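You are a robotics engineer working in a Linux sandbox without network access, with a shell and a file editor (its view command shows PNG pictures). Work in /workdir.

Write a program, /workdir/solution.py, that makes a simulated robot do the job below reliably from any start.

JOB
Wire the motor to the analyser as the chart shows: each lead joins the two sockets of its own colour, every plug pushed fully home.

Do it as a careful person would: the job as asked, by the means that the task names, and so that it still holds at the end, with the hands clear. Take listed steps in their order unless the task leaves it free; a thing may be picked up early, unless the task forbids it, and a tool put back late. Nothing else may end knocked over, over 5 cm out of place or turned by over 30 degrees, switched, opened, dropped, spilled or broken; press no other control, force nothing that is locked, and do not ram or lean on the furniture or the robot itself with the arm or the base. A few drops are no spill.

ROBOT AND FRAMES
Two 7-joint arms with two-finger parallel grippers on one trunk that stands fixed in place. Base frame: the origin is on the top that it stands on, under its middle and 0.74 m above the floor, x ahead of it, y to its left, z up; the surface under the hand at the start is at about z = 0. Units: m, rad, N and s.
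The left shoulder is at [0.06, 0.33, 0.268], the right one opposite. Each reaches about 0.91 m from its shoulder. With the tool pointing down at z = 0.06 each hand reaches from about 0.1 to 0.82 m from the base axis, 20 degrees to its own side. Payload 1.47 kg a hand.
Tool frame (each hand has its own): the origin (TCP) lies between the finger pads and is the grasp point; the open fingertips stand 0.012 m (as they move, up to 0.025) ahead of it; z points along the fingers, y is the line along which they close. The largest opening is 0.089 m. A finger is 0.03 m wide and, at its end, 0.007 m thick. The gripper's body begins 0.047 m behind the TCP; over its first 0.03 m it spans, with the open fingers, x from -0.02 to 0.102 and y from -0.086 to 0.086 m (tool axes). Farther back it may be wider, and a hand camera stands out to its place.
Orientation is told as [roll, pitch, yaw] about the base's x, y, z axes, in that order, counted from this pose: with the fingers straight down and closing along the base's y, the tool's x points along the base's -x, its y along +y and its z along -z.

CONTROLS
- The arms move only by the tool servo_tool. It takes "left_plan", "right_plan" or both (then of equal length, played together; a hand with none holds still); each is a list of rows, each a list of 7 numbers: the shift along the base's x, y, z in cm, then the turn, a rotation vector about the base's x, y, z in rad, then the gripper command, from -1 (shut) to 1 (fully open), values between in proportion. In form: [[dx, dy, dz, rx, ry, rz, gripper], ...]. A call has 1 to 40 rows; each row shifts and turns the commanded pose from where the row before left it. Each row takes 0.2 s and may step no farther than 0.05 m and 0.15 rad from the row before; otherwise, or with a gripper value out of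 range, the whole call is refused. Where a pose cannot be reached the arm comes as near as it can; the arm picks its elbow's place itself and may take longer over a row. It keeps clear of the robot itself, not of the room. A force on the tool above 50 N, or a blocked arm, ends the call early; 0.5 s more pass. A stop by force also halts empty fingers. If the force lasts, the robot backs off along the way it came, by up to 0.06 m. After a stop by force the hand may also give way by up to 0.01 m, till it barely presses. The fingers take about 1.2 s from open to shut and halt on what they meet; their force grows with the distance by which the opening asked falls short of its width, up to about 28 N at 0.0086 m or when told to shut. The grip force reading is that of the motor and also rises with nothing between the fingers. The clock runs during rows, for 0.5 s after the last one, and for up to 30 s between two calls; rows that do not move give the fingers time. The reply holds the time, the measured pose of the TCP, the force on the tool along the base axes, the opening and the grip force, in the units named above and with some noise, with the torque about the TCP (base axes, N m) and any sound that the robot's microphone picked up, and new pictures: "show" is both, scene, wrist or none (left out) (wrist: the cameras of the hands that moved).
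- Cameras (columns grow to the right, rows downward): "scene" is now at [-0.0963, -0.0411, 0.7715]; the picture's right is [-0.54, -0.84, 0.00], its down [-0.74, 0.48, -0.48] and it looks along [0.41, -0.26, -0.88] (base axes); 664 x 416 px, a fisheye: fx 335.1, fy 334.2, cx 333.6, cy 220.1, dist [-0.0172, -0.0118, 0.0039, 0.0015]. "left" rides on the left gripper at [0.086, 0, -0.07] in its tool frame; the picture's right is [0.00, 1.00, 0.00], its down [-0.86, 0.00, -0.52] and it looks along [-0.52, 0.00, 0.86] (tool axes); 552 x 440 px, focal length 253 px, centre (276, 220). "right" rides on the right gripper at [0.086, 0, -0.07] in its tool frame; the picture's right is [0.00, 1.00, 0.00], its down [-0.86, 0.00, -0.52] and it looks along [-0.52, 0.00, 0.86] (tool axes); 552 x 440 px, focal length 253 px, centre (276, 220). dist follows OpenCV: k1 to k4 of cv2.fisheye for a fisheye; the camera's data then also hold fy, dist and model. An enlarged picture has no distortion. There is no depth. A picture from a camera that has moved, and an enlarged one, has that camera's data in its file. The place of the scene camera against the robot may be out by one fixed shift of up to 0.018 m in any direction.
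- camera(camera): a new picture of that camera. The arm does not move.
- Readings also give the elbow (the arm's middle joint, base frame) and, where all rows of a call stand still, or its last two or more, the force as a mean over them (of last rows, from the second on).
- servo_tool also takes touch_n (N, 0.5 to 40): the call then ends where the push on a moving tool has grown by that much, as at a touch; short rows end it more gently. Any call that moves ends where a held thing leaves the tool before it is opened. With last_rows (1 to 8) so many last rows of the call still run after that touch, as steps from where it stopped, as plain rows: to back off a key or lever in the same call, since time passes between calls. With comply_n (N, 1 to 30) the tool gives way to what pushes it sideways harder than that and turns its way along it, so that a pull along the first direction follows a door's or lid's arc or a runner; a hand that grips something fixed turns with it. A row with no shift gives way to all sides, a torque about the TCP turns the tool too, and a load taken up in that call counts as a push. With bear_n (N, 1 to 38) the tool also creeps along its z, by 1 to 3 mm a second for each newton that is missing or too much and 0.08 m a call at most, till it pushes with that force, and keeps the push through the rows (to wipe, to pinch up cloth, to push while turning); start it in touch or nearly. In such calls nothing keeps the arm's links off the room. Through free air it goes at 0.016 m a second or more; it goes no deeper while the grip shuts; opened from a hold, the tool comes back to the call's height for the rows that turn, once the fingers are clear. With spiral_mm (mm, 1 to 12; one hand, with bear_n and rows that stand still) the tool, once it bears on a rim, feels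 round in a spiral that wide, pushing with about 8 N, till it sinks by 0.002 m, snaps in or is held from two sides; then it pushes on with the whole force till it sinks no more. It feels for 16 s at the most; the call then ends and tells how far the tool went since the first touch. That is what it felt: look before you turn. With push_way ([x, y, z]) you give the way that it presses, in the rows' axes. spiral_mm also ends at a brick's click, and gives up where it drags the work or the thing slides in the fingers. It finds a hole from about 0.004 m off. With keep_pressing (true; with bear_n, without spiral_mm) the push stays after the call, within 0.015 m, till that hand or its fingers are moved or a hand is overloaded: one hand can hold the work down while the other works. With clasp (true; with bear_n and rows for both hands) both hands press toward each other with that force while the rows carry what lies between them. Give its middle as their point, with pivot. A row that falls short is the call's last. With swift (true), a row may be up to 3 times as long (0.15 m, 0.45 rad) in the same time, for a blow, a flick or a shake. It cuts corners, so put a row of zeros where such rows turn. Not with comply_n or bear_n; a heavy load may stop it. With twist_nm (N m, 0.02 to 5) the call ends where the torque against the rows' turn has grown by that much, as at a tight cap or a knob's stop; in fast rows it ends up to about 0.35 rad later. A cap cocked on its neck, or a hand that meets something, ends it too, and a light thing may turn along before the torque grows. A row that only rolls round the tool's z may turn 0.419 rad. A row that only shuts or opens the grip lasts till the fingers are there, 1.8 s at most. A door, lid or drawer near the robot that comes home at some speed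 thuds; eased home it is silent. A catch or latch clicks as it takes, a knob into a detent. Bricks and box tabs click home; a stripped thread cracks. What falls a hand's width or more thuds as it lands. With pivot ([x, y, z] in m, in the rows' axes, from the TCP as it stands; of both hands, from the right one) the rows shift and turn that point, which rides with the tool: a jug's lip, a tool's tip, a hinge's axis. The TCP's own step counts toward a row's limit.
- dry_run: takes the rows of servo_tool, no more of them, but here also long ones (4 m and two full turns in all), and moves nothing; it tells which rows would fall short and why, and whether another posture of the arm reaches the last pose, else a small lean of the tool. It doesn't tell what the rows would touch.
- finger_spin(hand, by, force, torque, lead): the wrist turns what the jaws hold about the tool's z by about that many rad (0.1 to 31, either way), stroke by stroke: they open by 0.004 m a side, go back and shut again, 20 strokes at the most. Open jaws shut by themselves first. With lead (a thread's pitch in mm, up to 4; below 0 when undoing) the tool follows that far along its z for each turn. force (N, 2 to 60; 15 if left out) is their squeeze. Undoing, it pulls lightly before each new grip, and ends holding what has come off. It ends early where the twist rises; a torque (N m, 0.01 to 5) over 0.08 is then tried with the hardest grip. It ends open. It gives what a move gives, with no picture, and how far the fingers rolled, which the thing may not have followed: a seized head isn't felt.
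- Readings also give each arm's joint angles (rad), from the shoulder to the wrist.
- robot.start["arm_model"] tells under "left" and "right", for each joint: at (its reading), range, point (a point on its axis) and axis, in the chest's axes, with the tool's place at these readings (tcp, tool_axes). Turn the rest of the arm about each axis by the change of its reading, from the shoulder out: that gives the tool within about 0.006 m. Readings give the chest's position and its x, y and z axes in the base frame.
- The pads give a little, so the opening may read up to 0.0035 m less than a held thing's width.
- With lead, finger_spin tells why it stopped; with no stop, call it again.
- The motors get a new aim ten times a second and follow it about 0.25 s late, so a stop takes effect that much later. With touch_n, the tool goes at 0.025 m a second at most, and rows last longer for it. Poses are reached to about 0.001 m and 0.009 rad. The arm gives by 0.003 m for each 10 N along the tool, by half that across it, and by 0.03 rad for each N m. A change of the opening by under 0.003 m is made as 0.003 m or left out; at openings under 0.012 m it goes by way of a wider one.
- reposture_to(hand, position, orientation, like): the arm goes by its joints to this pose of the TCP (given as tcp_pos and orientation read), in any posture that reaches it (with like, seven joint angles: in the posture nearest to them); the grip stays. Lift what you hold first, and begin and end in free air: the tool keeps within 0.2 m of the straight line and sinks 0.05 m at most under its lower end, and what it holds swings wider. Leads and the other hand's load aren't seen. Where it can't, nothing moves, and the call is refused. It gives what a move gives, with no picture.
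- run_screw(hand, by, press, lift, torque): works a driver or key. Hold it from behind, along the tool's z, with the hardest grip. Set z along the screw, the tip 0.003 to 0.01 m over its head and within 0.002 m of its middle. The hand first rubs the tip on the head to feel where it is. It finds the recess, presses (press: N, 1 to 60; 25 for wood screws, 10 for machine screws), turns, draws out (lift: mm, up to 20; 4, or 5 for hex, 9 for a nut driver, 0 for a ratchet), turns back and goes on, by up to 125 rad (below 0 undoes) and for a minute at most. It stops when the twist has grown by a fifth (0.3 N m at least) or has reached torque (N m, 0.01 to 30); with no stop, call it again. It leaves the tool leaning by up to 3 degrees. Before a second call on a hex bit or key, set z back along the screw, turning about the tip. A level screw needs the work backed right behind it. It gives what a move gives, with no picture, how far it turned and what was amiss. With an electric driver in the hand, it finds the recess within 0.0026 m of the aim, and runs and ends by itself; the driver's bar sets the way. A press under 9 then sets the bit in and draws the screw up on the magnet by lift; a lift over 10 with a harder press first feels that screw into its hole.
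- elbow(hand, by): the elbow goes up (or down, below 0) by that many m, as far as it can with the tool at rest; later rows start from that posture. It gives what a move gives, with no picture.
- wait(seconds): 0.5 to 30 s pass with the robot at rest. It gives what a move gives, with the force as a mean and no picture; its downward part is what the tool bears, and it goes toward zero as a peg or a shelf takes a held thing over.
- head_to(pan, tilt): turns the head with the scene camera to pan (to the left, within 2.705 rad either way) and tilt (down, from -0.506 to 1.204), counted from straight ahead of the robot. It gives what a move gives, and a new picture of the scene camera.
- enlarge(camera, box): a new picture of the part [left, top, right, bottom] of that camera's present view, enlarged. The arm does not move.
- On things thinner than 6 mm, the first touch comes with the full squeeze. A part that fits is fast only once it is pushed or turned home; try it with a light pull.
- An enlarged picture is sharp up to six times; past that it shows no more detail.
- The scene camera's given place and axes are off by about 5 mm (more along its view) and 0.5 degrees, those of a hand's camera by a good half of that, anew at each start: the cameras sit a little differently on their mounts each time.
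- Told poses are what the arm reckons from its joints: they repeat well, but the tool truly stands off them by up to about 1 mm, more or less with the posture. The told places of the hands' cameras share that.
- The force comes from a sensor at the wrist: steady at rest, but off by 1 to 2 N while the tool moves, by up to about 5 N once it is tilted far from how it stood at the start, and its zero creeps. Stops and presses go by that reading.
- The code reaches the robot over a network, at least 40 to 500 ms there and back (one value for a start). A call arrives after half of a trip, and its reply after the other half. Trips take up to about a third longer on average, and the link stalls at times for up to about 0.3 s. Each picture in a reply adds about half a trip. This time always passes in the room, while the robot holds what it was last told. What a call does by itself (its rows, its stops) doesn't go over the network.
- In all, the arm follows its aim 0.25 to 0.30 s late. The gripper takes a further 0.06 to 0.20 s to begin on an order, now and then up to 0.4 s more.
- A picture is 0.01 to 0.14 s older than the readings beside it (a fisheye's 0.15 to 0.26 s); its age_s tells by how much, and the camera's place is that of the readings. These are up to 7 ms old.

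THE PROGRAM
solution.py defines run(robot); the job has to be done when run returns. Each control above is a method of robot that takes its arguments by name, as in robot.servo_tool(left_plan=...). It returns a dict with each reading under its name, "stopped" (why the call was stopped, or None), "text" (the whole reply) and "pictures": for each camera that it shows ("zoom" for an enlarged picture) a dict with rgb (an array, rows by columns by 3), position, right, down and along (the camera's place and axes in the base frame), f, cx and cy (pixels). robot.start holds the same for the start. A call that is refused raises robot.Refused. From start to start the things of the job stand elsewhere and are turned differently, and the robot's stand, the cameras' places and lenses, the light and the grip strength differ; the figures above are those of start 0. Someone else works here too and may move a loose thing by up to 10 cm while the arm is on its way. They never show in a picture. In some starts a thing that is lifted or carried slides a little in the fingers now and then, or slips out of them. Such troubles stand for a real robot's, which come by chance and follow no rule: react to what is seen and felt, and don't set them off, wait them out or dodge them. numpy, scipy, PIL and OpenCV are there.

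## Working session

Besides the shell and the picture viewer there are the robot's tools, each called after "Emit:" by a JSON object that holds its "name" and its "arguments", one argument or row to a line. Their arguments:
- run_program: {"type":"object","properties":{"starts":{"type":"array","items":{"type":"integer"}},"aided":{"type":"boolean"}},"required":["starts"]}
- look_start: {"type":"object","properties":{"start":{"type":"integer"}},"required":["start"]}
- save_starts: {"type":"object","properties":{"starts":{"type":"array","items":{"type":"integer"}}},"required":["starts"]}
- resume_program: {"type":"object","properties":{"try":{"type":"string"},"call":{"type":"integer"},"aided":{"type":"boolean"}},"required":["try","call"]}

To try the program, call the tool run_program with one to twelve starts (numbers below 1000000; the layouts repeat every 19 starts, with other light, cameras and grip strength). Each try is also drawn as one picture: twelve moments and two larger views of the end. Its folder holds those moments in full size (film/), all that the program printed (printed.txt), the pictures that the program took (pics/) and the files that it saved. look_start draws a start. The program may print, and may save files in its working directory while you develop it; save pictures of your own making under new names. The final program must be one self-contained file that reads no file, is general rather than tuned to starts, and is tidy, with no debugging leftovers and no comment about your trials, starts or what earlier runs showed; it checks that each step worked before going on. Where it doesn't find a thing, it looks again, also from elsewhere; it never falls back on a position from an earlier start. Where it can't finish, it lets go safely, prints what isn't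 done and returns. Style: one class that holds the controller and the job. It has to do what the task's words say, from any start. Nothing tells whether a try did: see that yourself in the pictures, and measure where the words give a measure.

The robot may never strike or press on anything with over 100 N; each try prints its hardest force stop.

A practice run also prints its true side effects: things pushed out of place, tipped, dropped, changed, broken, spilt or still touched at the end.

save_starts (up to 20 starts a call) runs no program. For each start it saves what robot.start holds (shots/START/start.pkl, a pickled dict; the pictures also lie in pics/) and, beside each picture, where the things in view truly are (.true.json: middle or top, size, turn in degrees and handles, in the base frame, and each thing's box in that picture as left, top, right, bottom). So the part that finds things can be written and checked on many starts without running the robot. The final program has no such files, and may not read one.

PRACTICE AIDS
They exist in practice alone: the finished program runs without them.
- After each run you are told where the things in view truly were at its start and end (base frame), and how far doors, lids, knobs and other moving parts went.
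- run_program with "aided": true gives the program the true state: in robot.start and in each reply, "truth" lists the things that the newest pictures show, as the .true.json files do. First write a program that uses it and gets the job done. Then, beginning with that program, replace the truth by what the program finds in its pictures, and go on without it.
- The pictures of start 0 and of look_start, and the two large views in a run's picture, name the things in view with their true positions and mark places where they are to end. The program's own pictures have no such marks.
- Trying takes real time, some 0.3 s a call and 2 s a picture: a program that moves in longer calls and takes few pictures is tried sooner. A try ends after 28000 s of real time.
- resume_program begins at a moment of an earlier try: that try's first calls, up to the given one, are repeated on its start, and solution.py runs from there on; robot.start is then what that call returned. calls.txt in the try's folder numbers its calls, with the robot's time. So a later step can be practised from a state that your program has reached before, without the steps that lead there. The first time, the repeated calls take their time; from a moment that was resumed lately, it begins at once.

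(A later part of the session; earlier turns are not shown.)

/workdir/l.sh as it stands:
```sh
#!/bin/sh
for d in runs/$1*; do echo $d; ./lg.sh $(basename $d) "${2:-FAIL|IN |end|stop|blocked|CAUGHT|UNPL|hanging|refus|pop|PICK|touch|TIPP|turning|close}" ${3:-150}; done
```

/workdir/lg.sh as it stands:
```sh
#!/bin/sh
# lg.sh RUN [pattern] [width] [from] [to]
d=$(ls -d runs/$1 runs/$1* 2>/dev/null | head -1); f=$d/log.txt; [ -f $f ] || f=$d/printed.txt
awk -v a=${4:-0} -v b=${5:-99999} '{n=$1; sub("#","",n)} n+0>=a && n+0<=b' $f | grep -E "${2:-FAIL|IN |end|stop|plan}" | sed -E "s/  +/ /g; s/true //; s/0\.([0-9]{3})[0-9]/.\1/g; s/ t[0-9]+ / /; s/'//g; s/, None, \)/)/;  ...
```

Emit:
{"name": "run_program", "arguments": {
  "starts": [80,81,86,87,88,89,90,91,92,98,103,107],
  "aided": true
}}

```text
start 80: the program ran to its end; ended at 3284 s after 1645 calls; force stops 0; side effects: none; picture: runs/058_start80/film.png
truly, at the start (base frame, m): blue phase lead middle [0.281, -0.201, 0.003]; blue phase plug middle [0.182, -0.167, 0.006], turned 118.0 degrees; blue phase plug middle [0.202, -0.204, 0.006], turned 118.0 degrees; yellow phase lead middle [0.276, 0.276, 0.003]; yellow phase plug middle [0.169, 0.26, 0.006], turned 109.0 degrees; yellow phase plug middle [0.183, 0.221, 0.006], turned 109.0 degrees; orange phase lead middle [0.375, 0.183, 0.003]; orange phase plug middle [0.268, 0.198, 0.006], turned 93.0 degrees; orange phase plug middle [0.27, 0.156, 0.006], turned 93.0 degrees; sensor lead middle [0.367, -0.327, 0.003]; sensor plug middle [0.268, -0.288, 0.006], turned 80.0 degrees; sensor plug middle [0.261, -0.33, 0.006], turned 80.0 degrees; wiring chart middle [0.63, -0.022, 0.133], turned -102.0 degrees; motor test rig middle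 [0.359, -0.044, 0.027], turned -73.0 degrees
truly, at the end (base frame, m): blue phase lead middle [0.301, -0.05, 0.083]; blue phase plug middle [0.288, 0.064, 0.054], turned -107.0 degrees; blue phase plug middle [0.343, -0.116, 0.057], turned 102.0 degrees; yellow phase lead middle [0.312, -0.056, 0.09]; yellow phase plug middle [0.296, 0.035, 0.055], turned -26.0 degrees; yellow phase plug middle [0.352, -0.145, 0.055], turned -23.0 degrees; orange phase lead middle [0.291, -0.073, 0.095]; orange phase plug middle [0.361, -0.173, 0.054], turned -163.0 degrees; orange phase plug middle [0.306, 0.007, 0.055], turned -77.0 degrees; sensor lead middle [0.338, -0.078, 0.064]; sensor plug middle [0.315, -0.025, 0.057], turned -73.0 degrees; sensor plug middle [0.334, -0.085, 0.057], turned -71.0 degrees

start 81: the program ran to its end; ended at 1809 s after 998 calls; force stops 0; side effects: none; picture: runs/058_start81/film.png
truly, at the start (base frame, m): blue phase lead middle [0.269, -0.145, 0.003]; blue phase plug middle [0.179, -0.082, 0.006], turned 79.0 degrees; blue phase plug middle [0.171, -0.123, 0.006], turned 79.0 degrees; yellow phase lead middle [0.246, 0.243, 0.003]; yellow phase plug middle [0.159, 0.242, 0.006], turned 71.0 degrees; yellow phase plug middle [0.145, 0.203, 0.006], turned 71.0 degrees; orange phase lead middle [0.404, 0.248, 0.003]; orange phase plug middle [0.321, 0.277, 0.006], turned 78.0 degrees; orange phase plug middle [0.312, 0.236, 0.006], turned 78.0 degrees; sensor lead middle [0.347, -0.315, 0.003]; sensor plug middle [0.249, -0.275, 0.006], turned 79.0 degrees; sensor plug middle [0.241, -0.316, 0.006], turned 79.0 degrees; wiring chart middle [0.575, 0.079, 0.133], turned -81.0 degrees; motor test rig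 middle [0.323, 0.036, 0.027], turned -94.0 degrees
truly, at the end (base frame, m): blue phase lead middle [0.247, 0.08, 0.082]; blue phase plug middle [0.283, -0.025, 0.054], turned -161.0 degrees; blue phase plug middle [0.296, 0.162, 0.054], turned -91.0 degrees; yellow phase lead middle [0.272, 0.037, 0.078]; yellow phase plug middle [0.28, -0.056, 0.055], turned -94.0 degrees; yellow phase plug middle [0.294, 0.133, 0.056], turned 151.0 degrees; orange phase lead middle [0.234, 0.021, 0.084]; orange phase plug middle [0.278, -0.085, 0.055], turned 174.0 degrees; orange phase plug middle [0.292, 0.102, 0.054], turned -48.0 degrees; sensor lead middle [0.286, 0.012, 0.071]; sensor plug middle [0.29, 0.071, 0.058], turned -92.0 degrees; sensor plug middle [0.285, 0.006, 0.058], turned -95.0 degrees; wiring chart middle [0.575, 0.079, 0.133], turned -81.0 degrees

start 86: the program ran to its end; ended at 1588 s after 872 calls; force stops 0; side effects: none; picture: runs/058_start86/film.png
truly, at the start (base frame, m): blue phase lead middle [0.273, -0.223, 0.005]; blue phase plug middle [0.17, -0.184, 0.006], turned 87.0 degrees; blue phase plug middle [0.168, -0.226, 0.006], turned 87.0 degrees; yellow phase lead middle [0.364, 0.288, 0.003]; yellow phase plug middle [0.26, 0.317, 0.006], turned 85.0 degrees; yellow phase plug middle [0.256, 0.275, 0.006], turned 85.0 degrees; orange phase lead middle [0.291, 0.161, 0.003]; orange phase plug middle [0.184, 0.143, 0.006], turned 110.0 degrees; orange phase plug middle [0.199, 0.104, 0.006], turned 110.0 degrees; sensor lead middle [0.323, -0.251, 0.003]; sensor plug middle [0.218, -0.266, 0.006], turned 109.0 degrees; sensor plug middle [0.232, -0.305, 0.006], turned 109.0 degrees; wiring chart middle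 [0.619, 0.051, 0.133], turned -93.0 degrees; motor test rig middle [0.335, -0.047, 0.027], turned -91.0 degrees
truly, at the end (base frame, m): blue phase lead middle [0.247, -0.013, 0.086]; blue phase plug middle [0.298, -0.111, 0.054], turned -96.0 degrees; yellow phase lead middle [0.248, -0.041, 0.082]; yellow phase plug middle [0.297, -0.141, 0.054], turned -139.0 degrees; orange phase lead middle [0.245, -0.072, 0.104]; orange phase plug middle [0.297, -0.171, 0.055], turned -132.0 degrees; sensor lead middle [0.236, -0.039, 0.083]; sensor plug middle [0.299, -0.079, 0.057], turned -91.0 degrees; sensor plug middle [0.299, -0.015, 0.057], turned -89.0 degrees

start 87: the program ran to its end; ended at 2382 s after 1239 calls; force stops 0; side effects: none; picture: runs/058_start87/film.png
truly, at the start (base frame, m): blue phase lead middle [0.378, -0.234, 0.042]; blue phase plug middle [0.302, -0.218, 0.006], turned 86.0 degrees; blue phase plug middle [0.3, -0.26, 0.006], turned 86.0 degrees; yellow phase lead middle [0.331, 0.351, 0.003]; yellow phase plug middle [0.23, 0.311, 0.006], turned 122.0 degrees; yellow phase plug middle [0.252, 0.276, 0.006], turned 122.0 degrees; orange phase lead middle [0.237, 0.238, 0.003]; orange phase plug middle [0.129, 0.23, 0.006], turned 105.0 degrees; orange phase plug middle [0.14, 0.189, 0.006], turned 105.0 degrees; sensor lead middle [0.296, -0.317, 0.003]; sensor plug middle [0.2, -0.361, 0.006], turned 125.0 degrees; sensor plug middle [0.224, -0.395, 0.006], turned 125.0 degrees; wiring chart middle [0.497, -0.076, 0.133], turned -98.0 degrees; motor test rig middle [0.208, -0.027, 0.027], turned -102.0 degrees
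truly, at the end (base frame, m): blue phase lead middle [0.158, 0.014, 0.066]; blue phase plug middle [0.198, 0.101, 0.054], turned -25.0 degrees; blue phase plug middle [0.16, -0.083, 0.055], turned 109.0 degrees; yellow phase lead middle [0.187, -0.02, 0.074]; yellow phase plug middle [0.192, 0.072, 0.055], turned -55.0 degrees; yellow phase plug middle [0.154, -0.112, 0.055], turned -64.0 degrees; orange phase lead middle [0.135, -0.061, 0.114]; orange phase plug middle [0.186, 0.043, 0.054], turned 140.0 degrees; orange phase plug middle [0.148, -0.142, 0.056], turned 74.0 degrees; sensor lead middle [0.143, -0.036, 0.057]; sensor plug middle [0.179, 0.01, 0.057], turned -102.0 degrees; sensor plug middle [0.167, -0.051, 0.057], turned -102.0 degrees; wiring chart middle [0.497, -0.076, 0.133], turned -98.0 degrees

start 88: the program ran to its end; ended at 1908 s after 894 calls; force stops 0; side effects: none; picture: runs/058_start88/film.png
truly, at the start (base frame, m): blue phase lead middle [0.32, -0.234, 0.003]; blue phase plug middle [0.232, -0.171, 0.006], turned 82.0 degrees; blue phase plug middle [0.226, -0.213, 0.006], turned 82.0 degrees; yellow phase lead middle [0.267, 0.295, 0.003]; yellow phase plug middle [0.159, 0.298, 0.006], turned 100.0 degrees; yellow phase plug middle [0.166, 0.256, 0.006], turned 100.0 degrees; orange phase lead middle [0.324, 0.234, 0.003]; orange phase plug middle [0.22, 0.204, 0.006], turned 117.0 degrees; orange phase plug middle [0.239, 0.166, 0.006], turned 117.0 degrees; sensor lead middle [0.406, -0.324, 0.003]; sensor plug middle [0.303, -0.347, 0.006], turned 114.0 degrees; sensor plug middle [0.32, -0.386, 0.006], turned 114.0 degrees; motor test rig middle [0.363, -0.051, 0.027], turned -95.0 degrees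; wiring chart middle [0.644, -0.029, 0.133], turned -91.0 degrees
truly, at the end (base frame, m): blue phase lead middle [0.288, 0.0, 0.091]; blue phase plug middle [0.322, -0.111, 0.054], turned -99.0 degrees; blue phase plug middle [0.339, 0.076, 0.054], turned -96.0 degrees; yellow phase lead middle [0.308, -0.042, 0.087]; yellow phase plug middle [0.336, 0.046, 0.055], turned -51.0 degrees; yellow phase plug middle [0.319, -0.141, 0.054], turned -66.0 degrees; orange phase lead middle [0.294, -0.08, 0.076]; orange phase plug middle [0.333, 0.016, 0.055], turned -51.0 degrees; orange phase plug middle [0.316, -0.171, 0.055], turned -50.0 degrees; sensor lead middle [0.346, -0.043, 0.06]; sensor plug middle [0.33, -0.016, 0.058], turned -93.0 degrees; sensor plug middle [0.324, -0.08, 0.057], turned -97.0 degrees

start 89: the program ran to its end; ended at 3087 s after 1412 calls; force stops 0; side effects: sensor lead is still touched; picture: runs/058_start89/film.png
truly, at the start (base frame, m): blue phase lead middle [0.265, -0.204, 0.005]; blue phase plug middle [0.156, -0.189, 0.006], turned 112.0 degrees; blue phase plug middle [0.171, -0.228, 0.006], turned 112.0 degrees; yellow phase lead middle [0.298, 0.301, 0.003]; yellow phase plug middle [0.193, 0.276, 0.006], turned 114.0 degrees; yellow phase plug middle [0.21, 0.238, 0.006], turned 114.0 degrees; orange phase lead middle [0.336, 0.165, 0.003]; orange phase plug middle [0.228, 0.169, 0.006], turned 99.0 degrees; orange phase plug middle [0.235, 0.127, 0.006], turned 99.0 degrees; sensor lead middle [0.269, -0.254, 0.003]; sensor plug middle [0.169, -0.288, 0.006], turned 120.0 degrees; sensor plug middle [0.189, -0.324, 0.006], turned 120.0 degrees; motor test rig middle [0.39, -0.04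, 0.027], turned -83.0 degrees; wiring chart middle [0.641, -0.013, 0.133], turned -96.0 degrees
truly, at the end (base frame, m): blue phase lead middle [0.348, -0.016, 0.071]; blue phase plug middle [0.34, 0.079, 0.054], turned -85.0 degrees; blue phase plug middle [0.362, -0.108, 0.054], turned -43.0 degrees; yellow phase lead middle [0.356, -0.042, 0.072]; yellow phase plug middle [0.344, 0.049, 0.054], turned -35.0 degrees; yellow phase plug middle [0.366, -0.137, 0.055], turned -43.0 degrees; orange phase lead middle [0.336, 0.165, 0.003]; orange phase plug middle [0.228, 0.169, 0.006], turned 99.0 degrees; orange phase plug middle [0.235, 0.127, 0.006], turned 99.0 degrees; sensor lead middle [0.25, -0.015, 0.435]; sensor plug middle [0.256, -0.02, 0.29], turned -5.0 degrees; sensor plug middle [0.216, -0.044, 0.547], turned 164.0 degrees

start 90: the program ran to its end; ended at 1904 s after 1042 calls; force stops 0; side effects: none; picture: runs/058_start90/film.png
truly, at the start (base frame, m): blue phase lead middle [0.238, -0.223, 0.003]; blue phase plug middle [0.127, -0.214, 0.006], turned 113.0 degrees; blue phase plug middle [0.144, -0.253, 0.006], turned 113.0 degrees; yellow phase lead middle [0.255, 0.274, 0.003]; yellow phase plug middle [0.149, 0.297, 0.006], turned 89.0 degrees; yellow phase plug middle [0.148, 0.256, 0.006], turned 89.0 degrees; orange phase lead middle [0.192, 0.102, 0.003]; orange phase plug middle [0.112, 0.091, 0.006], turned 73.0 degrees; orange phase plug middle [0.1, 0.051, 0.006], turned 73.0 degrees; sensor lead middle [0.447, -0.339, 0.003]; sensor plug middle [0.341, -0.341, 0.006], turned 103.0 degrees; sensor plug middle [0.35, -0.382, 0.006], turned 103.0 degrees; wiring chart middle [0.568, 0.014,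 0.133], turned -92.0 degrees; motor test rig middle [0.28, -0.044, 0.027], turned -99.0 degrees
truly, at the end (base frame, m): blue phase lead middle [0.21, 0.011, 0.073]; blue phase plug middle [0.235, -0.102, 0.054], turned -172.0 degrees; blue phase plug middle [0.264, 0.084, 0.054], turned -126.0 degrees; yellow phase lead middle [0.219, -0.04, 0.064]; yellow phase plug middle [0.26, 0.054, 0.055], turned -53.0 degrees; yellow phase plug middle [0.23, -0.131, 0.055], turned -60.0 degrees; orange phase lead middle [0.201, -0.072, 0.074]; orange phase plug middle [0.226, -0.161, 0.054], turned 173.0 degrees; orange phase plug middle [0.255, 0.025, 0.056], turned 82.0 degrees; sensor lead middle [0.26, -0.036, 0.061]; sensor plug middle [0.25, -0.007, 0.058], turned -97.0 degrees; sensor plug middle [0.24, -0.071, 0.058], turned -101.0 degrees

start 91: the program ran to its end; ended at 1609 s after 840 calls; force stops 0; side effects: none; picture: runs/058_start91/film.png
truly, at the start (base frame, m): blue phase lead middle [0.152, -0.227, 0.005]; blue phase plug middle [0.052, -0.179, 0.006], turned 89.0 degrees; blue phase plug middle [0.051, -0.221, 0.006], turned 89.0 degrees; yellow phase lead middle [0.348, 0.339, 0.003]; yellow phase plug middle [0.241, 0.356, 0.006], turned 92.0 degrees; yellow phase plug middle [0.243, 0.314, 0.006], turned 92.0 degrees; orange phase lead middle [0.331, 0.197, 0.003]; orange phase plug middle [0.235, 0.225, 0.006], turned 80.0 degrees; orange phase plug middle [0.228, 0.184, 0.006], turned 80.0 degrees; sensor lead middle [0.253, -0.323, 0.003]; sensor plug middle [0.175, -0.252, 0.006], turned 59.0 degrees; sensor plug middle [0.154, -0.288, 0.006], turned 59.0 degrees; wiring chart middle [0.51, 0.006,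 0.133], turned -84.0 degrees; motor test rig middle [0.279, -0.041, 0.027], turned -100.0 degrees
truly, at the end (base frame, m): blue phase lead middle [0.21, 0.015, 0.069]; blue phase plug middle [0.233, -0.098, 0.055], turned -151.0 degrees; blue phase plug middle [0.264, 0.087, 0.055], turned -117.0 degrees; yellow phase lead middle [0.239, -0.027, 0.071]; yellow phase plug middle [0.259, 0.058, 0.055], turned -58.0 degrees; yellow phase plug middle [0.227, -0.127, 0.055], turned -60.0 degrees; orange phase lead middle [0.191, -0.048, 0.076]; orange phase plug middle [0.222, -0.157, 0.055], turned 170.0 degrees; orange phase plug middle [0.254, 0.028, 0.054], turned -55.0 degrees; sensor lead middle [0.229, -0.067, 0.085]; sensor plug middle [0.249, -0.004, 0.058], turned -99.0 degrees; sensor plug middle [0.238, -0.066, 0.057], turned -99.0 degrees

start 92: the program ran to its end; ended at 1767 s after 977 calls; force stops 0; side effects: none; picture: runs/058_start92/film.png
truly, at the start (base frame, m): blue phase lead middle [0.441, -0.217, 0.003]; blue phase plug middle [0.333, -0.211, 0.006], turned 98.0 degrees; blue phase plug middle [0.339, -0.253, 0.006], turned 98.0 degrees; yellow phase lead middle [0.305, 0.308, 0.003]; yellow phase plug middle [0.211, 0.36, 0.006], turned 72.0 degrees; yellow phase plug middle [0.198, 0.321, 0.006], turned 72.0 degrees; orange phase lead middle [0.243, 0.228, 0.003]; orange phase plug middle [0.143, 0.269, 0.006], turned 79.0 degrees; orange phase plug middle [0.134, 0.228, 0.006], turned 79.0 degrees; sensor lead middle [0.281, -0.304, 0.003]; sensor plug middle [0.196, -0.241, 0.006], turned 65.0 degrees; sensor plug middle [0.178, -0.279, 0.006], turned 65.0 degrees; wiring chart middle [0.535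, 0.059, 0.133], turned -91.0 degrees; motor test rig middle [0.27, 0.008, 0.027], turned -106.0 degrees
truly, at the end (base frame, m): blue phase lead middle [0.198, 0.058, 0.069]; blue phase plug middle [0.218, -0.044, 0.054], turned -142.0 degrees; blue phase plug middle [0.27, 0.137, 0.055], turned -103.0 degrees; yellow phase lead middle [0.22, 0.038, 0.078]; yellow phase plug middle [0.262, 0.108, 0.055], turned -148.0 degrees; yellow phase plug middle [0.21, -0.073, 0.056], turned -155.0 degrees; orange phase lead middle [0.205, -0.004, 0.076]; orange phase plug middle [0.254, 0.079, 0.055], turned -61.0 degrees; orange phase plug middle [0.202, -0.101, 0.054], turned -77.0 degrees; sensor lead middle [0.23, -0.009, 0.068]; sensor plug middle [0.245, 0.049, 0.058], turned -104.0 degrees; sensor plug middle [0.227, -0.013, 0.058], turned -107.0 degrees; wiring chart middle [0.535, 0.059, 0.133], turned -91.0 degrees

start 98: the program ran to its end; ended at 2048 s after 1145 calls; force stops 0; side effects: none; picture: runs/058_start98/film.png
truly, at the start (base frame, m): blue phase lead middle [0.409, -0.269, 0.003]; blue phase plug middle [0.317, -0.213, 0.006], turned 69.0 degrees; blue phase plug middle [0.302, -0.252, 0.006], turned 69.0 degrees; yellow phase lead middle [0.446, 0.405, 0.003]; yellow phase plug middle [0.338, 0.412, 0.006], turned 98.0 degrees; yellow phase plug middle [0.343, 0.37, 0.006], turned 98.0 degrees; orange phase lead middle [0.383, 0.21, 0.02]; orange phase plug middle [0.346, 0.253, 0.006], turned 56.0 degrees; orange phase plug middle [0.323, 0.218, 0.006], turned 56.0 degrees; sensor lead middle [0.36, -0.365, 0.003]; sensor plug middle [0.275, -0.301, 0.006], turned 64.0 degrees; sensor plug middle [0.257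, -0.339, 0.006], turned 64.0 degrees; wiring chart middle [0.531, 0.077, 0.133], turned -88.0 degrees; motor test rig middle [0.25, 0.013, 0.027], turned -91.0 degrees
truly, at the end (base frame, m): blue phase lead middle [0.183, 0.04, 0.073]; blue phase plug middle [0.216, 0.138, 0.055], turned -46.0 degrees; blue phase plug middle [0.214, -0.05, 0.054], turned -48.0 degrees; yellow phase lead middle [0.201, 0.017, 0.079]; yellow phase plug middle [0.215, 0.108, 0.055], turned -136.0 degrees; yellow phase plug middle [0.213, -0.08, 0.055], turned -136.0 degrees; orange phase lead middle [0.182, -0.033, 0.099]; orange phase plug middle [0.213, -0.11, 0.055], turned 135.0 degrees; orange phase plug middle [0.215, 0.078, 0.056], turned 46.0 degrees; sensor lead middle [0.164, 0.009, 0.057]; sensor plug middle [0.213, -0.018, 0.057], turned -91.0 degrees; sensor plug middle [0.215, 0.046, 0.057], turned -92.0 degrees; wiring chart middle [0.531, 0.077, 0.133], turned -88.0 degrees

start 103: the program ran to its end; ended at 1904 s after 1065 calls; force stops 0; side effects: none; picture: runs/058_start103/film.png
truly, at the start (base frame, m): blue phase lead middle [0.286, -0.238, 0.003]; blue phase plug middle [0.178, -0.24, 0.006], turned 102.0 degrees; blue phase plug middle [0.187, -0.281, 0.006], turned 102.0 degrees; yellow phase lead middle [0.405, 0.237, 0.003]; yellow phase plug middle [0.31, 0.288, 0.006], turned 72.0 degrees; yellow phase plug middle [0.297, 0.248, 0.006], turned 72.0 degrees; orange phase lead middle [0.273, 0.161, 0.003]; orange phase plug middle [0.171, 0.198, 0.006], turned 81.0 degrees; orange phase plug middle [0.165, 0.156, 0.006], turned 81.0 degrees; sensor lead middle [0.328, -0.337, 0.003]; sensor plug middle [0.219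, -0.331, 0.006], turned 110.0 degrees; sensor plug middle [0.233, -0.37, 0.006], turned 110.0 degrees; wiring chart middle [0.479, -0.104, 0.133], turned -89.0 degrees; motor test rig middle [0.201, -0.036, 0.027], turned -86.0 degrees
truly, at the end (base frame, m): blue phase lead middle [0.143, -0.01, 0.084]; blue phase plug middle [0.157, 0.085, 0.054], turned -41.0 degrees; blue phase plug middle [0.17, -0.103, 0.054], turned -45.0 degrees; yellow phase lead middle [0.118, -0.046, 0.073]; yellow phase plug middle [0.172, -0.133, 0.055], turned -92.0 degrees; yellow phase plug middle [0.159, 0.055, 0.055], turned -38.0 degrees; orange phase lead middle [0.113, -0.07, 0.098]; orange phase plug middle [0.174, -0.162, 0.055], turned -111.0 degrees; orange phase plug middle [0.161, 0.025, 0.054], turned -80.0 degrees; sensor lead middle [0.168, -0.012, 0.063]; sensor plug middle [0.164, -0.007, 0.058], turned -87.0 degrees; sensor plug middle [0.168, -0.07, 0.057], turned -88.0 degrees; wiring chart middle [0.479, -0.104, 0.133], turned -89.0 degrees

start 107: the program ran to its end; ended at 1645 s after 857 calls; force stops 0; side effects: none; picture: runs/058_start107/film.png
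truly, at the start (base frame, m): blue phase lead middle [0.32, -0.234, 0.003]; blue phase plug middle [0.232, -0.171, 0.006], turned 82.0 degrees; blue phase plug middle [0.226, -0.213, 0.006], turned 82.0 degrees; yellow phase lead middle [0.267, 0.295, 0.003]; yellow phase plug middle [0.159, 0.298, 0.006], turned 100.0 degrees; yellow phase plug middle [0.166, 0.256, 0.006], turned 100.0 degrees; orange phase lead middle [0.324, 0.234, 0.003]; orange phase plug middle [0.22, 0.204, 0.006], turned 117.0 degrees; orange phase plug middle [0.239, 0.166, 0.006], turned 117.0 degrees; sensor lead middle [0.406, -0.324, 0.003]; sensor plug middle [0.303, -0.347, 0.006], turned 114.0 degrees; sensor plug middle [0.32, -0.386, 0.006], turned 114.0 degrees; wiring chart middle [0.644, -0.029, 0.133], turned -91.0 degrees; motor test rig middle [0.363, -0.051, 0.027], turned -95.0 degrees
truly, at the end (base frame, m): blue phase lead middle [0.284, 0.001, 0.1]; blue phase plug middle [0.322, -0.111, 0.054], turned -100.0 degrees; blue phase plug middle [0.339, 0.076, 0.055], turned -136.0 degrees; yellow phase lead middle [0.288, -0.049, 0.074]; yellow phase plug middle [0.336, 0.046, 0.054], turned -50.0 degrees; yellow phase plug middle [0.319, -0.141, 0.054], turned -52.0 degrees; orange phase lead middle [0.272, -0.069, 0.103]; orange phase plug middle [0.316, -0.171, 0.055], turned -139.0 degrees; orange phase plug middle [0.334, 0.016, 0.054], turned -92.0 degrees; sensor lead middle [0.278, -0.054, 0.057]; sensor plug middle [0.324, -0.08, 0.058], turned -95.0 degrees; sensor plug middle [0.33, -0.016, 0.057], turned -95.0 degrees
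```

```bash
cd /workdir; ./l.sh 058 "FAIL|end|stop|blocked|UNPL|refused [^r]|pop|touch|TIPP|NONE|thud|RAKED" 140; for d in runs/058*; do echo $(basename $d | cut -c10-) $(grep GAPS $d/log.txt | tail -2 | sed -E 's/.*GAPS (l|r)[a-z]+/|/; s/\([0-9.]+\)//g'); done
```

```text
runs/058_start103
#233 FAIL the pin does not meet the rigs face [advance, insert, enter]
#258 RAKED
 #981 [heard: pop]
#983 UNPLUGGED left
#1004 RAKED
#1065 end 8 {black: 5, yellow: 0, blue: 0, orange: 0}
runs/058_start107
#857 end 8 {black: 0, yellow: 0, blue: 0, orange: 0}
runs/058_start80
 #724 [heard: pop]
#724 FAIL the blue plug springs back from its socket [advance, insert, push_home]
#749 RAKED
 #790 [heard: pop]
#790 FAIL the blue plug springs back from its socket [advance, insert, push_home]
#815 RAKED
 #979 [heard: pop]
#979 FAIL the blue plug springs back from its socket [advance, insert, push_home]
#1005 RAKED
 #1059 [heard: pop]
#1059 FAIL the blue plug springs back from its socket [advance, insert, push_home]
#1085 RAKED
#1224 FAIL the orange plug is caught askew [advance, catch]
#1456 touch 8 [ .354 -.112 .084] [0.7 0. 1.7]
 #1458 [heard: pop]
#1460 UNPLUGGED right
#1482 RAKED
#1560 touch 8 [ .355 -.112 .084] [ 1. -0.1 1.8]
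 #1562 [heard: pop]
#1564 UNPLUGGED right
#1585 RAKED
#1644 end 8 {black: 0, yellow: 0, blue: 7, orange: 1}
runs/058_start81
 #512 stop: stopped in row 5 (right hand): the held thing left the tool; the commanded pose is now the measured one
#512 touch 10 [ .174 -.124 .104] [-0.2 -0.1 -0.2]
#512 FAIL stopped in row 5 (right hand): the held thing left the tool; the commanded pose is now the measured one [advance, pick_up, carry, 
 #621 stop: stopped in row 4 (right hand): the held thing left the tool; the commanded pose is now the measured one
#621 touch 10 [ .388 -.033 .109] [-0.1 -0.1 0. ]
#621 FAIL stopped in row 4 (right hand): the held thing left the tool; the commanded pose is now the measured one [advance, insert, carry, g
#997 end 8 {black: 0, yellow: 0, blue: 2, orange: 0}
runs/058_start86
#871 end 8 {black: 0, yellow: 0, blue: 0, orange: 0}
runs/058_start87
#678 touch 7 [.168 0.191 .038] [-0.2 1. 0.9]
#679 FAIL the right hand has shut on nothing [advance, pick_up, shut]
#687 FAIL no free way for the arm [inspect, park, travel]
#694 FAIL no free way for the arm [take_stock, overview, park, travel]
#710 touch 7 [.161 .210 .039] [-1. 0.7 0.1]
#711 FAIL the right hand has shut on nothing [advance, pick_up, shut]
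#737 touch 8 [ .177 -.052 .081] [2. 2.8 0.4]
 #739 [heard: pop]
#741 UNPLUGGED right
 #746 [heard: pop]
#746 touch 10 [ .290 -.114 0.398 ] [-0.4 0.7 -0.5]
#747 FAIL the right hand or its lead is caught [advance, catch, present, carry]
#821 RAKED
#898 RAKED
#984 touch 7 [.163 .187 .038] [-0.6 0.1 0.2]
 #1024 stop: stopped in row 2 (right hand): the held thing left the tool; the commanded pose is now the measured one
#1024 touch 10 [ .296 -.124 .444] [-0.7 0.9 -0.6]
#1024 FAIL stopped in row 2 (right hand): the held thing left the tool; the commanded pose is now the measured one [together, carry, glide]
 #1026 [heard: thud, thud]
#1238 end 8 {black: 2, yellow: 0, blue: 0, orange: 2}
runs/058_start88
#894 end 8 {black: 0, yellow: 0, blue: 0, orange: 0}
runs/058_start89
#705 FAIL the black plug does not go home [advance, insert, push_home]
 #720 [heard: pop]
#722 UNPLUGGED right
#779 FAIL the black plug is caught askew [advance, catch]
#884 hanging NONE [0.83 0.67 0.49]
#894 TIPPED right [-.004 .336 -.941]
#895 FAIL the black plug is not seen hanging at the catching place [advance, catch, present]
#927 hanging NONE [0.24 0.19 0.2 ]
#937 TIPPED right [ .002 .333 -.942]
#938 FAIL the black plug is not seen hanging at the catching place [advance, catch, present]
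#970 hanging NONE [0.68 0.77 0.48]
#980 TIPPED right [ .003 .336 -.941]
#981 FAIL the black plug is not seen hanging at the catching place [advance, catch, present]
#1013 hanging NONE [0.82 0.71 0.36]
#1023 TIPPED right [-.004 .335 -0.942 ]
#1024 FAIL the black plug is not seen hanging at the catching place [advance, catch, present]
#1056 hanging NONE [0.71 0.7 0.55]
#1066 TIPPED right [ .005 .330 -.943]
#1067 FAIL the black plug is not seen hanging at the catching place [advance, catch, present]
#1099 hanging NONE [0.62 0.75 0.47]
#1109 TIPPED right [ .008 .338 -.940]
#1110 FAIL the black plug is not seen hanging at the catching place [advance, catch, present]
#1142 hanging NONE [0.64 0.72 0.39]
#1152 TIPPED right [ .001 .337 -.941]
#1153 FAIL the black plug is not seen hanging at the catching place [advance, catch, present]
#1185 hanging NONE [0.69 0.74 0.56]
#1195 TIPPED right [ .001 .328 -.944]
#1196 FAIL the black plug is not seen hanging at the catching place [advance, catch, present]
#1228 hanging NONE [0.68 0.77 0.23]
#1238 TIPPED right [ .000 .324 -.945]
#1239 FAIL the black plug is not seen hanging at the catching place [advance, catch, present]
#1271 hanging NONE [0.7 0.67 0.53]
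#1281 TIPPED right [-.003 0.334 -.942]
#1282 FAIL the black plug is not seen hanging at the catching place [advance, catch, present]
#1314 hanging NONE [0.71 0.7 0.67]
#1324 TIPPED right [-.004 .333 -.942]
#1325 FAIL the black plug is not seen hanging at the catching place [advance, catch, present]
#1357 hanging NONE [0.63 0.76 0.48]
#1367 TIPPED right [ .003 .340 -.940]
#1368 FAIL the black plug is not seen hanging at the catching place [advance, catch, present]
#1400 hanging NONE [0.33 0.47 0.21]
#1410 TIPPED right [-.003 .331 -.943]
#1411 FAIL the black plug is not seen hanging at the catching place [advance, catch, present]
#1412 end 4 {black: 15, yellow: 0, blue: 0, orange: 0}
runs/058_start90
#419 FAIL the pin does not meet the rigs face [advance, insert, enter]
#441 RAKED
 #764 stop: stopped (left hand): the arm was blocked (forearm on something outside); the commanded pose is now the measure
#764 FAIL stopped (left hand): the arm was blocked (forearm on something outside); the commanded pose is now the measured one [advance, catc
#873 touch 10 [ .322 -.009 0.248 ] [-0.5 -4.5 3.2]
#874 FAIL the left hand or its lead is caught [advance, insert, carry]
#880 touch 10 [ .322 -0.01 .244] [-0.5 -4.4 2.8]
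#881 FAIL the left hand or its lead is caught [advance, insert, carry]
#1042 end 8 {black: 0, yellow: 1, blue: 0, orange: 3}
runs/058_start91
#840 end 8 {black: 1, yellow: 0, blue: 0, orange: 0}
runs/058_start92
#128 hanging NONE [0.32 0.21 0.31]
#138 TIPPED right [-.002 .332 -.943]
#139 FAIL the black plug is not seen hanging at the catching place [advance, catch, present]
#343 FAIL the yellow plug is caught askew [advance, catch]
#977 end 8 {black: 1, yellow: 1, blue: 0, orange: 0}
runs/058_start98
#685 hanging NONE []
#695 TIPPED right [ .002 .328 -.944]
#696 FAIL the orange plug is not seen hanging at the catching place [advance, catch, present]
#775 FAIL the orange plug is caught askew [advance, catch]
#860 FAIL the orange plug is caught askew [advance, catch]
#937 FAIL the orange plug is caught askew [advance, catch]
#1145 end 8 {black: 0, yellow: 0, blue: 0, orange: 4}
103 | yel 1.1 blu 0.0 ora 0.0 bla 1.0 | bla 0.0 yel 0.0 blu 0.0 ora 0.0
107 | bla 0.1 yel 0.0 blu 0.6 ora 0.0 | bla 0.6 yel 0.0 blu 0.0 ora 0.0
80 | bla 0.4 yel 0.8 blu 0.0 ora 0.0 | bla 0.0 yel 0.2 ora 0.0 blu 1.6
81 | bla 1.0 yel 0.9 blu 0.0 ora 0.0 | bla 0.6 yel 0.0 blu 0.0 ora 0.3
86 | yel 0.0 blu 0.0 bla 0.5 ora 0.3 | yel 0.0 blu 0.0 bla 0.0 ora 0.0
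87 | yel 0.2 blu 0.0 bla 1.2 ora 0.0 | yel 0.0 blu 0.0 bla 0.2 ora 0.4
88 | bla 0.9 yel 0.5 blu 0.0 ora 0.5 | bla 0.2 yel 0.0 blu 0.0 ora 0.0
89 | yel 0.0 blu 0.0 | yel 0.0 blu 0.0
90 | bla 1.1 yel 0.8 blu 0.0 ora 1.0 | bla 0.0 yel 0.0 blu 0.0 ora 0.0
91 | yel 0.8 blu 0.2 bla 1.7 ora 0.0 | yel 0.8 blu 0.0 bla 0.0 ora 0.0
92 | bla 1.1 yel 0.7 blu 0.5 ora 0.2 | bla 0.4 yel 0.7 blu 0.0 ora 0.0
98 | bla 0.7 yel 0.7 blu 0.5 ora 0.7 | bla 1.0 yel 0.0 blu 0.0 ora 0.0
```

```bash
cd /workdir; ls; wc -l dev/parts/*.py; cat solution.py; cat l.sh lg.sh; cat dev/parts/05_things.py
```

```text
__pycache__
build.sh
ca.py
cords.py
dev
fk.sh
fl.py
homes.py
jt.py
l.sh
lg.sh
mon.sh
mont.py
ov.py
pics
runs
sc.py
shots
show.py
slides.py
snaps.py
solution.py
start0
tmp
   56 dev/parts/00_head.py
   77 dev/parts/05_things.py
  114 dev/parts/10_geometry.py
   25 dev/parts/12_views.py
  224 dev/parts/14_vision.py
  131 dev/parts/16_plugs.py
   35 dev/parts/20_class.py
  280 dev/parts/30_arm.py
   33 dev/parts/40_look.py
  112 dev/parts/45_survey.py
  148 dev/parts/50_find.py
  134 dev/parts/55_plan.py
  171 dev/parts/58_lead.py
  227 dev/parts/60_handle.py
   85 dev/parts/70_job.py
 1852 total
import sys; sys.path.insert(0,'/workdir/dev'); import devrun
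def run(robot):
    devrun.go(robot,setbacks=14)
#!/bin/sh
for d in runs/$1*; do echo $d; ./lg.sh $(basename $d) "${2:-FAIL|IN |end|stop|blocked|CAUGHT|UNPL|hanging|refus|pop|PICK|touch|TIPP|turning|close}" ${3:-150}; done
#!/bin/sh
# lg.sh RUN [pattern] [width] [from] [to]
d=$(ls -d runs/$1 runs/$1* 2>/dev/null | head -1); f=$d/log.txt; [ -f $f ] || f=$d/printed.txt
awk -v a=${4:-0} -v b=${5:-99999} '{n=$1; sub("#","",n)} n+0>=a && n+0<=b' $f | grep -E "${2:-FAIL|IN |end|stop|plan}" | sed -E "s/  +/ /g; s/true //; s/0\.([0-9]{3})[0-9]/.\1/g; s/ t[0-9]+ / /; s/'//g; s/, None, \)/)/; s/FAIL Run/FAIL/; s/:[0-9]+(,|\])/\1/g" | cut -c1-${3:-150}
# The camera post between the arms, and the height below which cords may arch.
POST_BOXES = [((-0.05, -0.05, 0), (0.045, 0.05, 0.05)), ((-0.1, -0.035, 0.05), (0.068, 0.035, 0.115)),
              ((-0.16, -0.035, 0.1), (0.02, 0.035, 0.9))]
CORD_HEIGHT = 0.16

# The rig, from the middle of its foot: x away from the row of sockets, y toward the motor.
FACE = 0.044
ROW = -0.037
ROUND_SOCKETS = {"motor": (0.125, 0.095, 0.065), "analyser": (-0.064, -0.094, -0.124)}
FLAT_SOCKETS = {"motor": 0.0325, "analyser": -0.032}
RIG_BOXES = [((-0.072, -0.155, 0), (0.072, 0.155, 0.008)), ((-0.063, -0.146, 0), (0.06, 0.146, FACE)),
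             ((0.005, 0.05, 0), (0.06, 0.15, 0.053))]

# The chart: half its width, the length of its board, and how far that leans back.
CHART_HALF, CHART_LENGTH, CHART_LEAN = 0.21, 0.283, 0.36

# Hue of each paint in degrees: where it starts, is sure, stops being sure and ends.
HUES = {"blue": (190, 203, 240, 255), "yellow": (37, 43, 64, 74), "orange": (4, 10, 33, 39),
        "warm": (-15, -5, 64, 74), "gold": (15, 28, 62, 80), "green": (85, 105, 170, 185)}
SHADED = {"black": "black", "blue": "blue", "yellow": "warm", "orange": "warm"}
PHASES = ("blue", "yellow", "orange")

LEADS = ("black", "yellow", "blue", "orange")
PIN = {"black": 0.009, "blue": 0.014, "yellow": 0.014, "orange": 0.014}

# A plug in its socket: body and boot.
STANDING_BOXES = [((-0.0065, -0.0075, 0), (0.0065, 0.0075, 0.024)), ((-0.004, -0.004, 0), (0.004, 0.004, 0.036))]

# Each hand serves the block on its own side.
BLOCK = {"left": "motor", "right": "analyser"}
OTHER = {"left": "right", "right": "left"}
SIDE = {"left": 1.0, "right": -1.0}

# Places round the rig, in its axes, at which a lost plug is looked for.
HIDING_PLACES = np.array([(-0.1, 0.1, 0), (-0.1, -0.1, 0), (0.05, 0.2, 0), (0.05, -0.2, 0), (0.08, 0, 0),
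                          (-0.15, 0.3, 0), (-0.15, -0.3, 0)])

# How far edges are looked for, step by step, from a rough and from a good guess.
ROUGH = (0.008, 0.006, 0.005, 0.004, 0.003, 0.002, 0.0012)
NEAR = (0.004, 0.003, 0.002, 0.0012, 0.0008)

# The grip for putting a plug in: the angle between fingers and pin, and the TCP in the plug's axes.
SLANT = 0.61
GRIP_PLACE = np.array([0.011, 0.0, -0.031])

# Where the free plug of a lifted lead is to hang, and the room that it and its cord take.
CATCH_PLACE = np.array([0.25, 0.0, 0.26])
HANGING_BOX = (-0.01, -0.01, -0.02), (0.01, 0.01, 0.22)
TIPPING_PLACE = np.array([0.3, 0.25, 0.52])

# A hand's swing is the direction of its camera's side, from straight ahead toward its own side. These are the range
# in which it catches with ease, and the pairs of the holder's turn and the catcher's swing that are tried first.
CATCH_SWINGS = (0.9, 1.5)
FIRST_SWINGS = ((0, 1.4), (-0.6, 1.0), (0.3, 1.7))

# Heights of the TCP: at the end of a lift, when crossing the row of sockets, and when waiting behind it.
LIFTED, CROSSING, WAITING = 0.42, 0.27, 0.18

# The distance between two hands on one lead at which the cord is slack and the hands are clear of each other.
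SPAN = 0.22

# The distance between a lead's plugs at which its cord is lifted off the rig but not yet taut.
STRETCH = 0.27

# How far across the row from where a hole is seen the pin is tried, one after the other.
DITHER = (0, 0.0013, -0.0013, 0.0026, -0.0026, 0.0039, -0.0039, 0.0006, -0.0006)

# The pin's ways over a socket, in the rig's axes, that sweep a cord off it.
RAKES = [np.array([(0.012, -0.005), (0, 0.006), (-0.03, 0.006)]) * signs for signs in ((1, 1), (-1, -1), (1, -1), (-1, 1))]

# A plug counts as home while the gap under it measures no more than this.
HOME = 0.0017

AMPLE = 0.006

# With so many setbacks a lead is not taken up again; one that is in the hands is given a few more.
MOST_SETBACKS, MOST_IN_HAND = 12, 16
```

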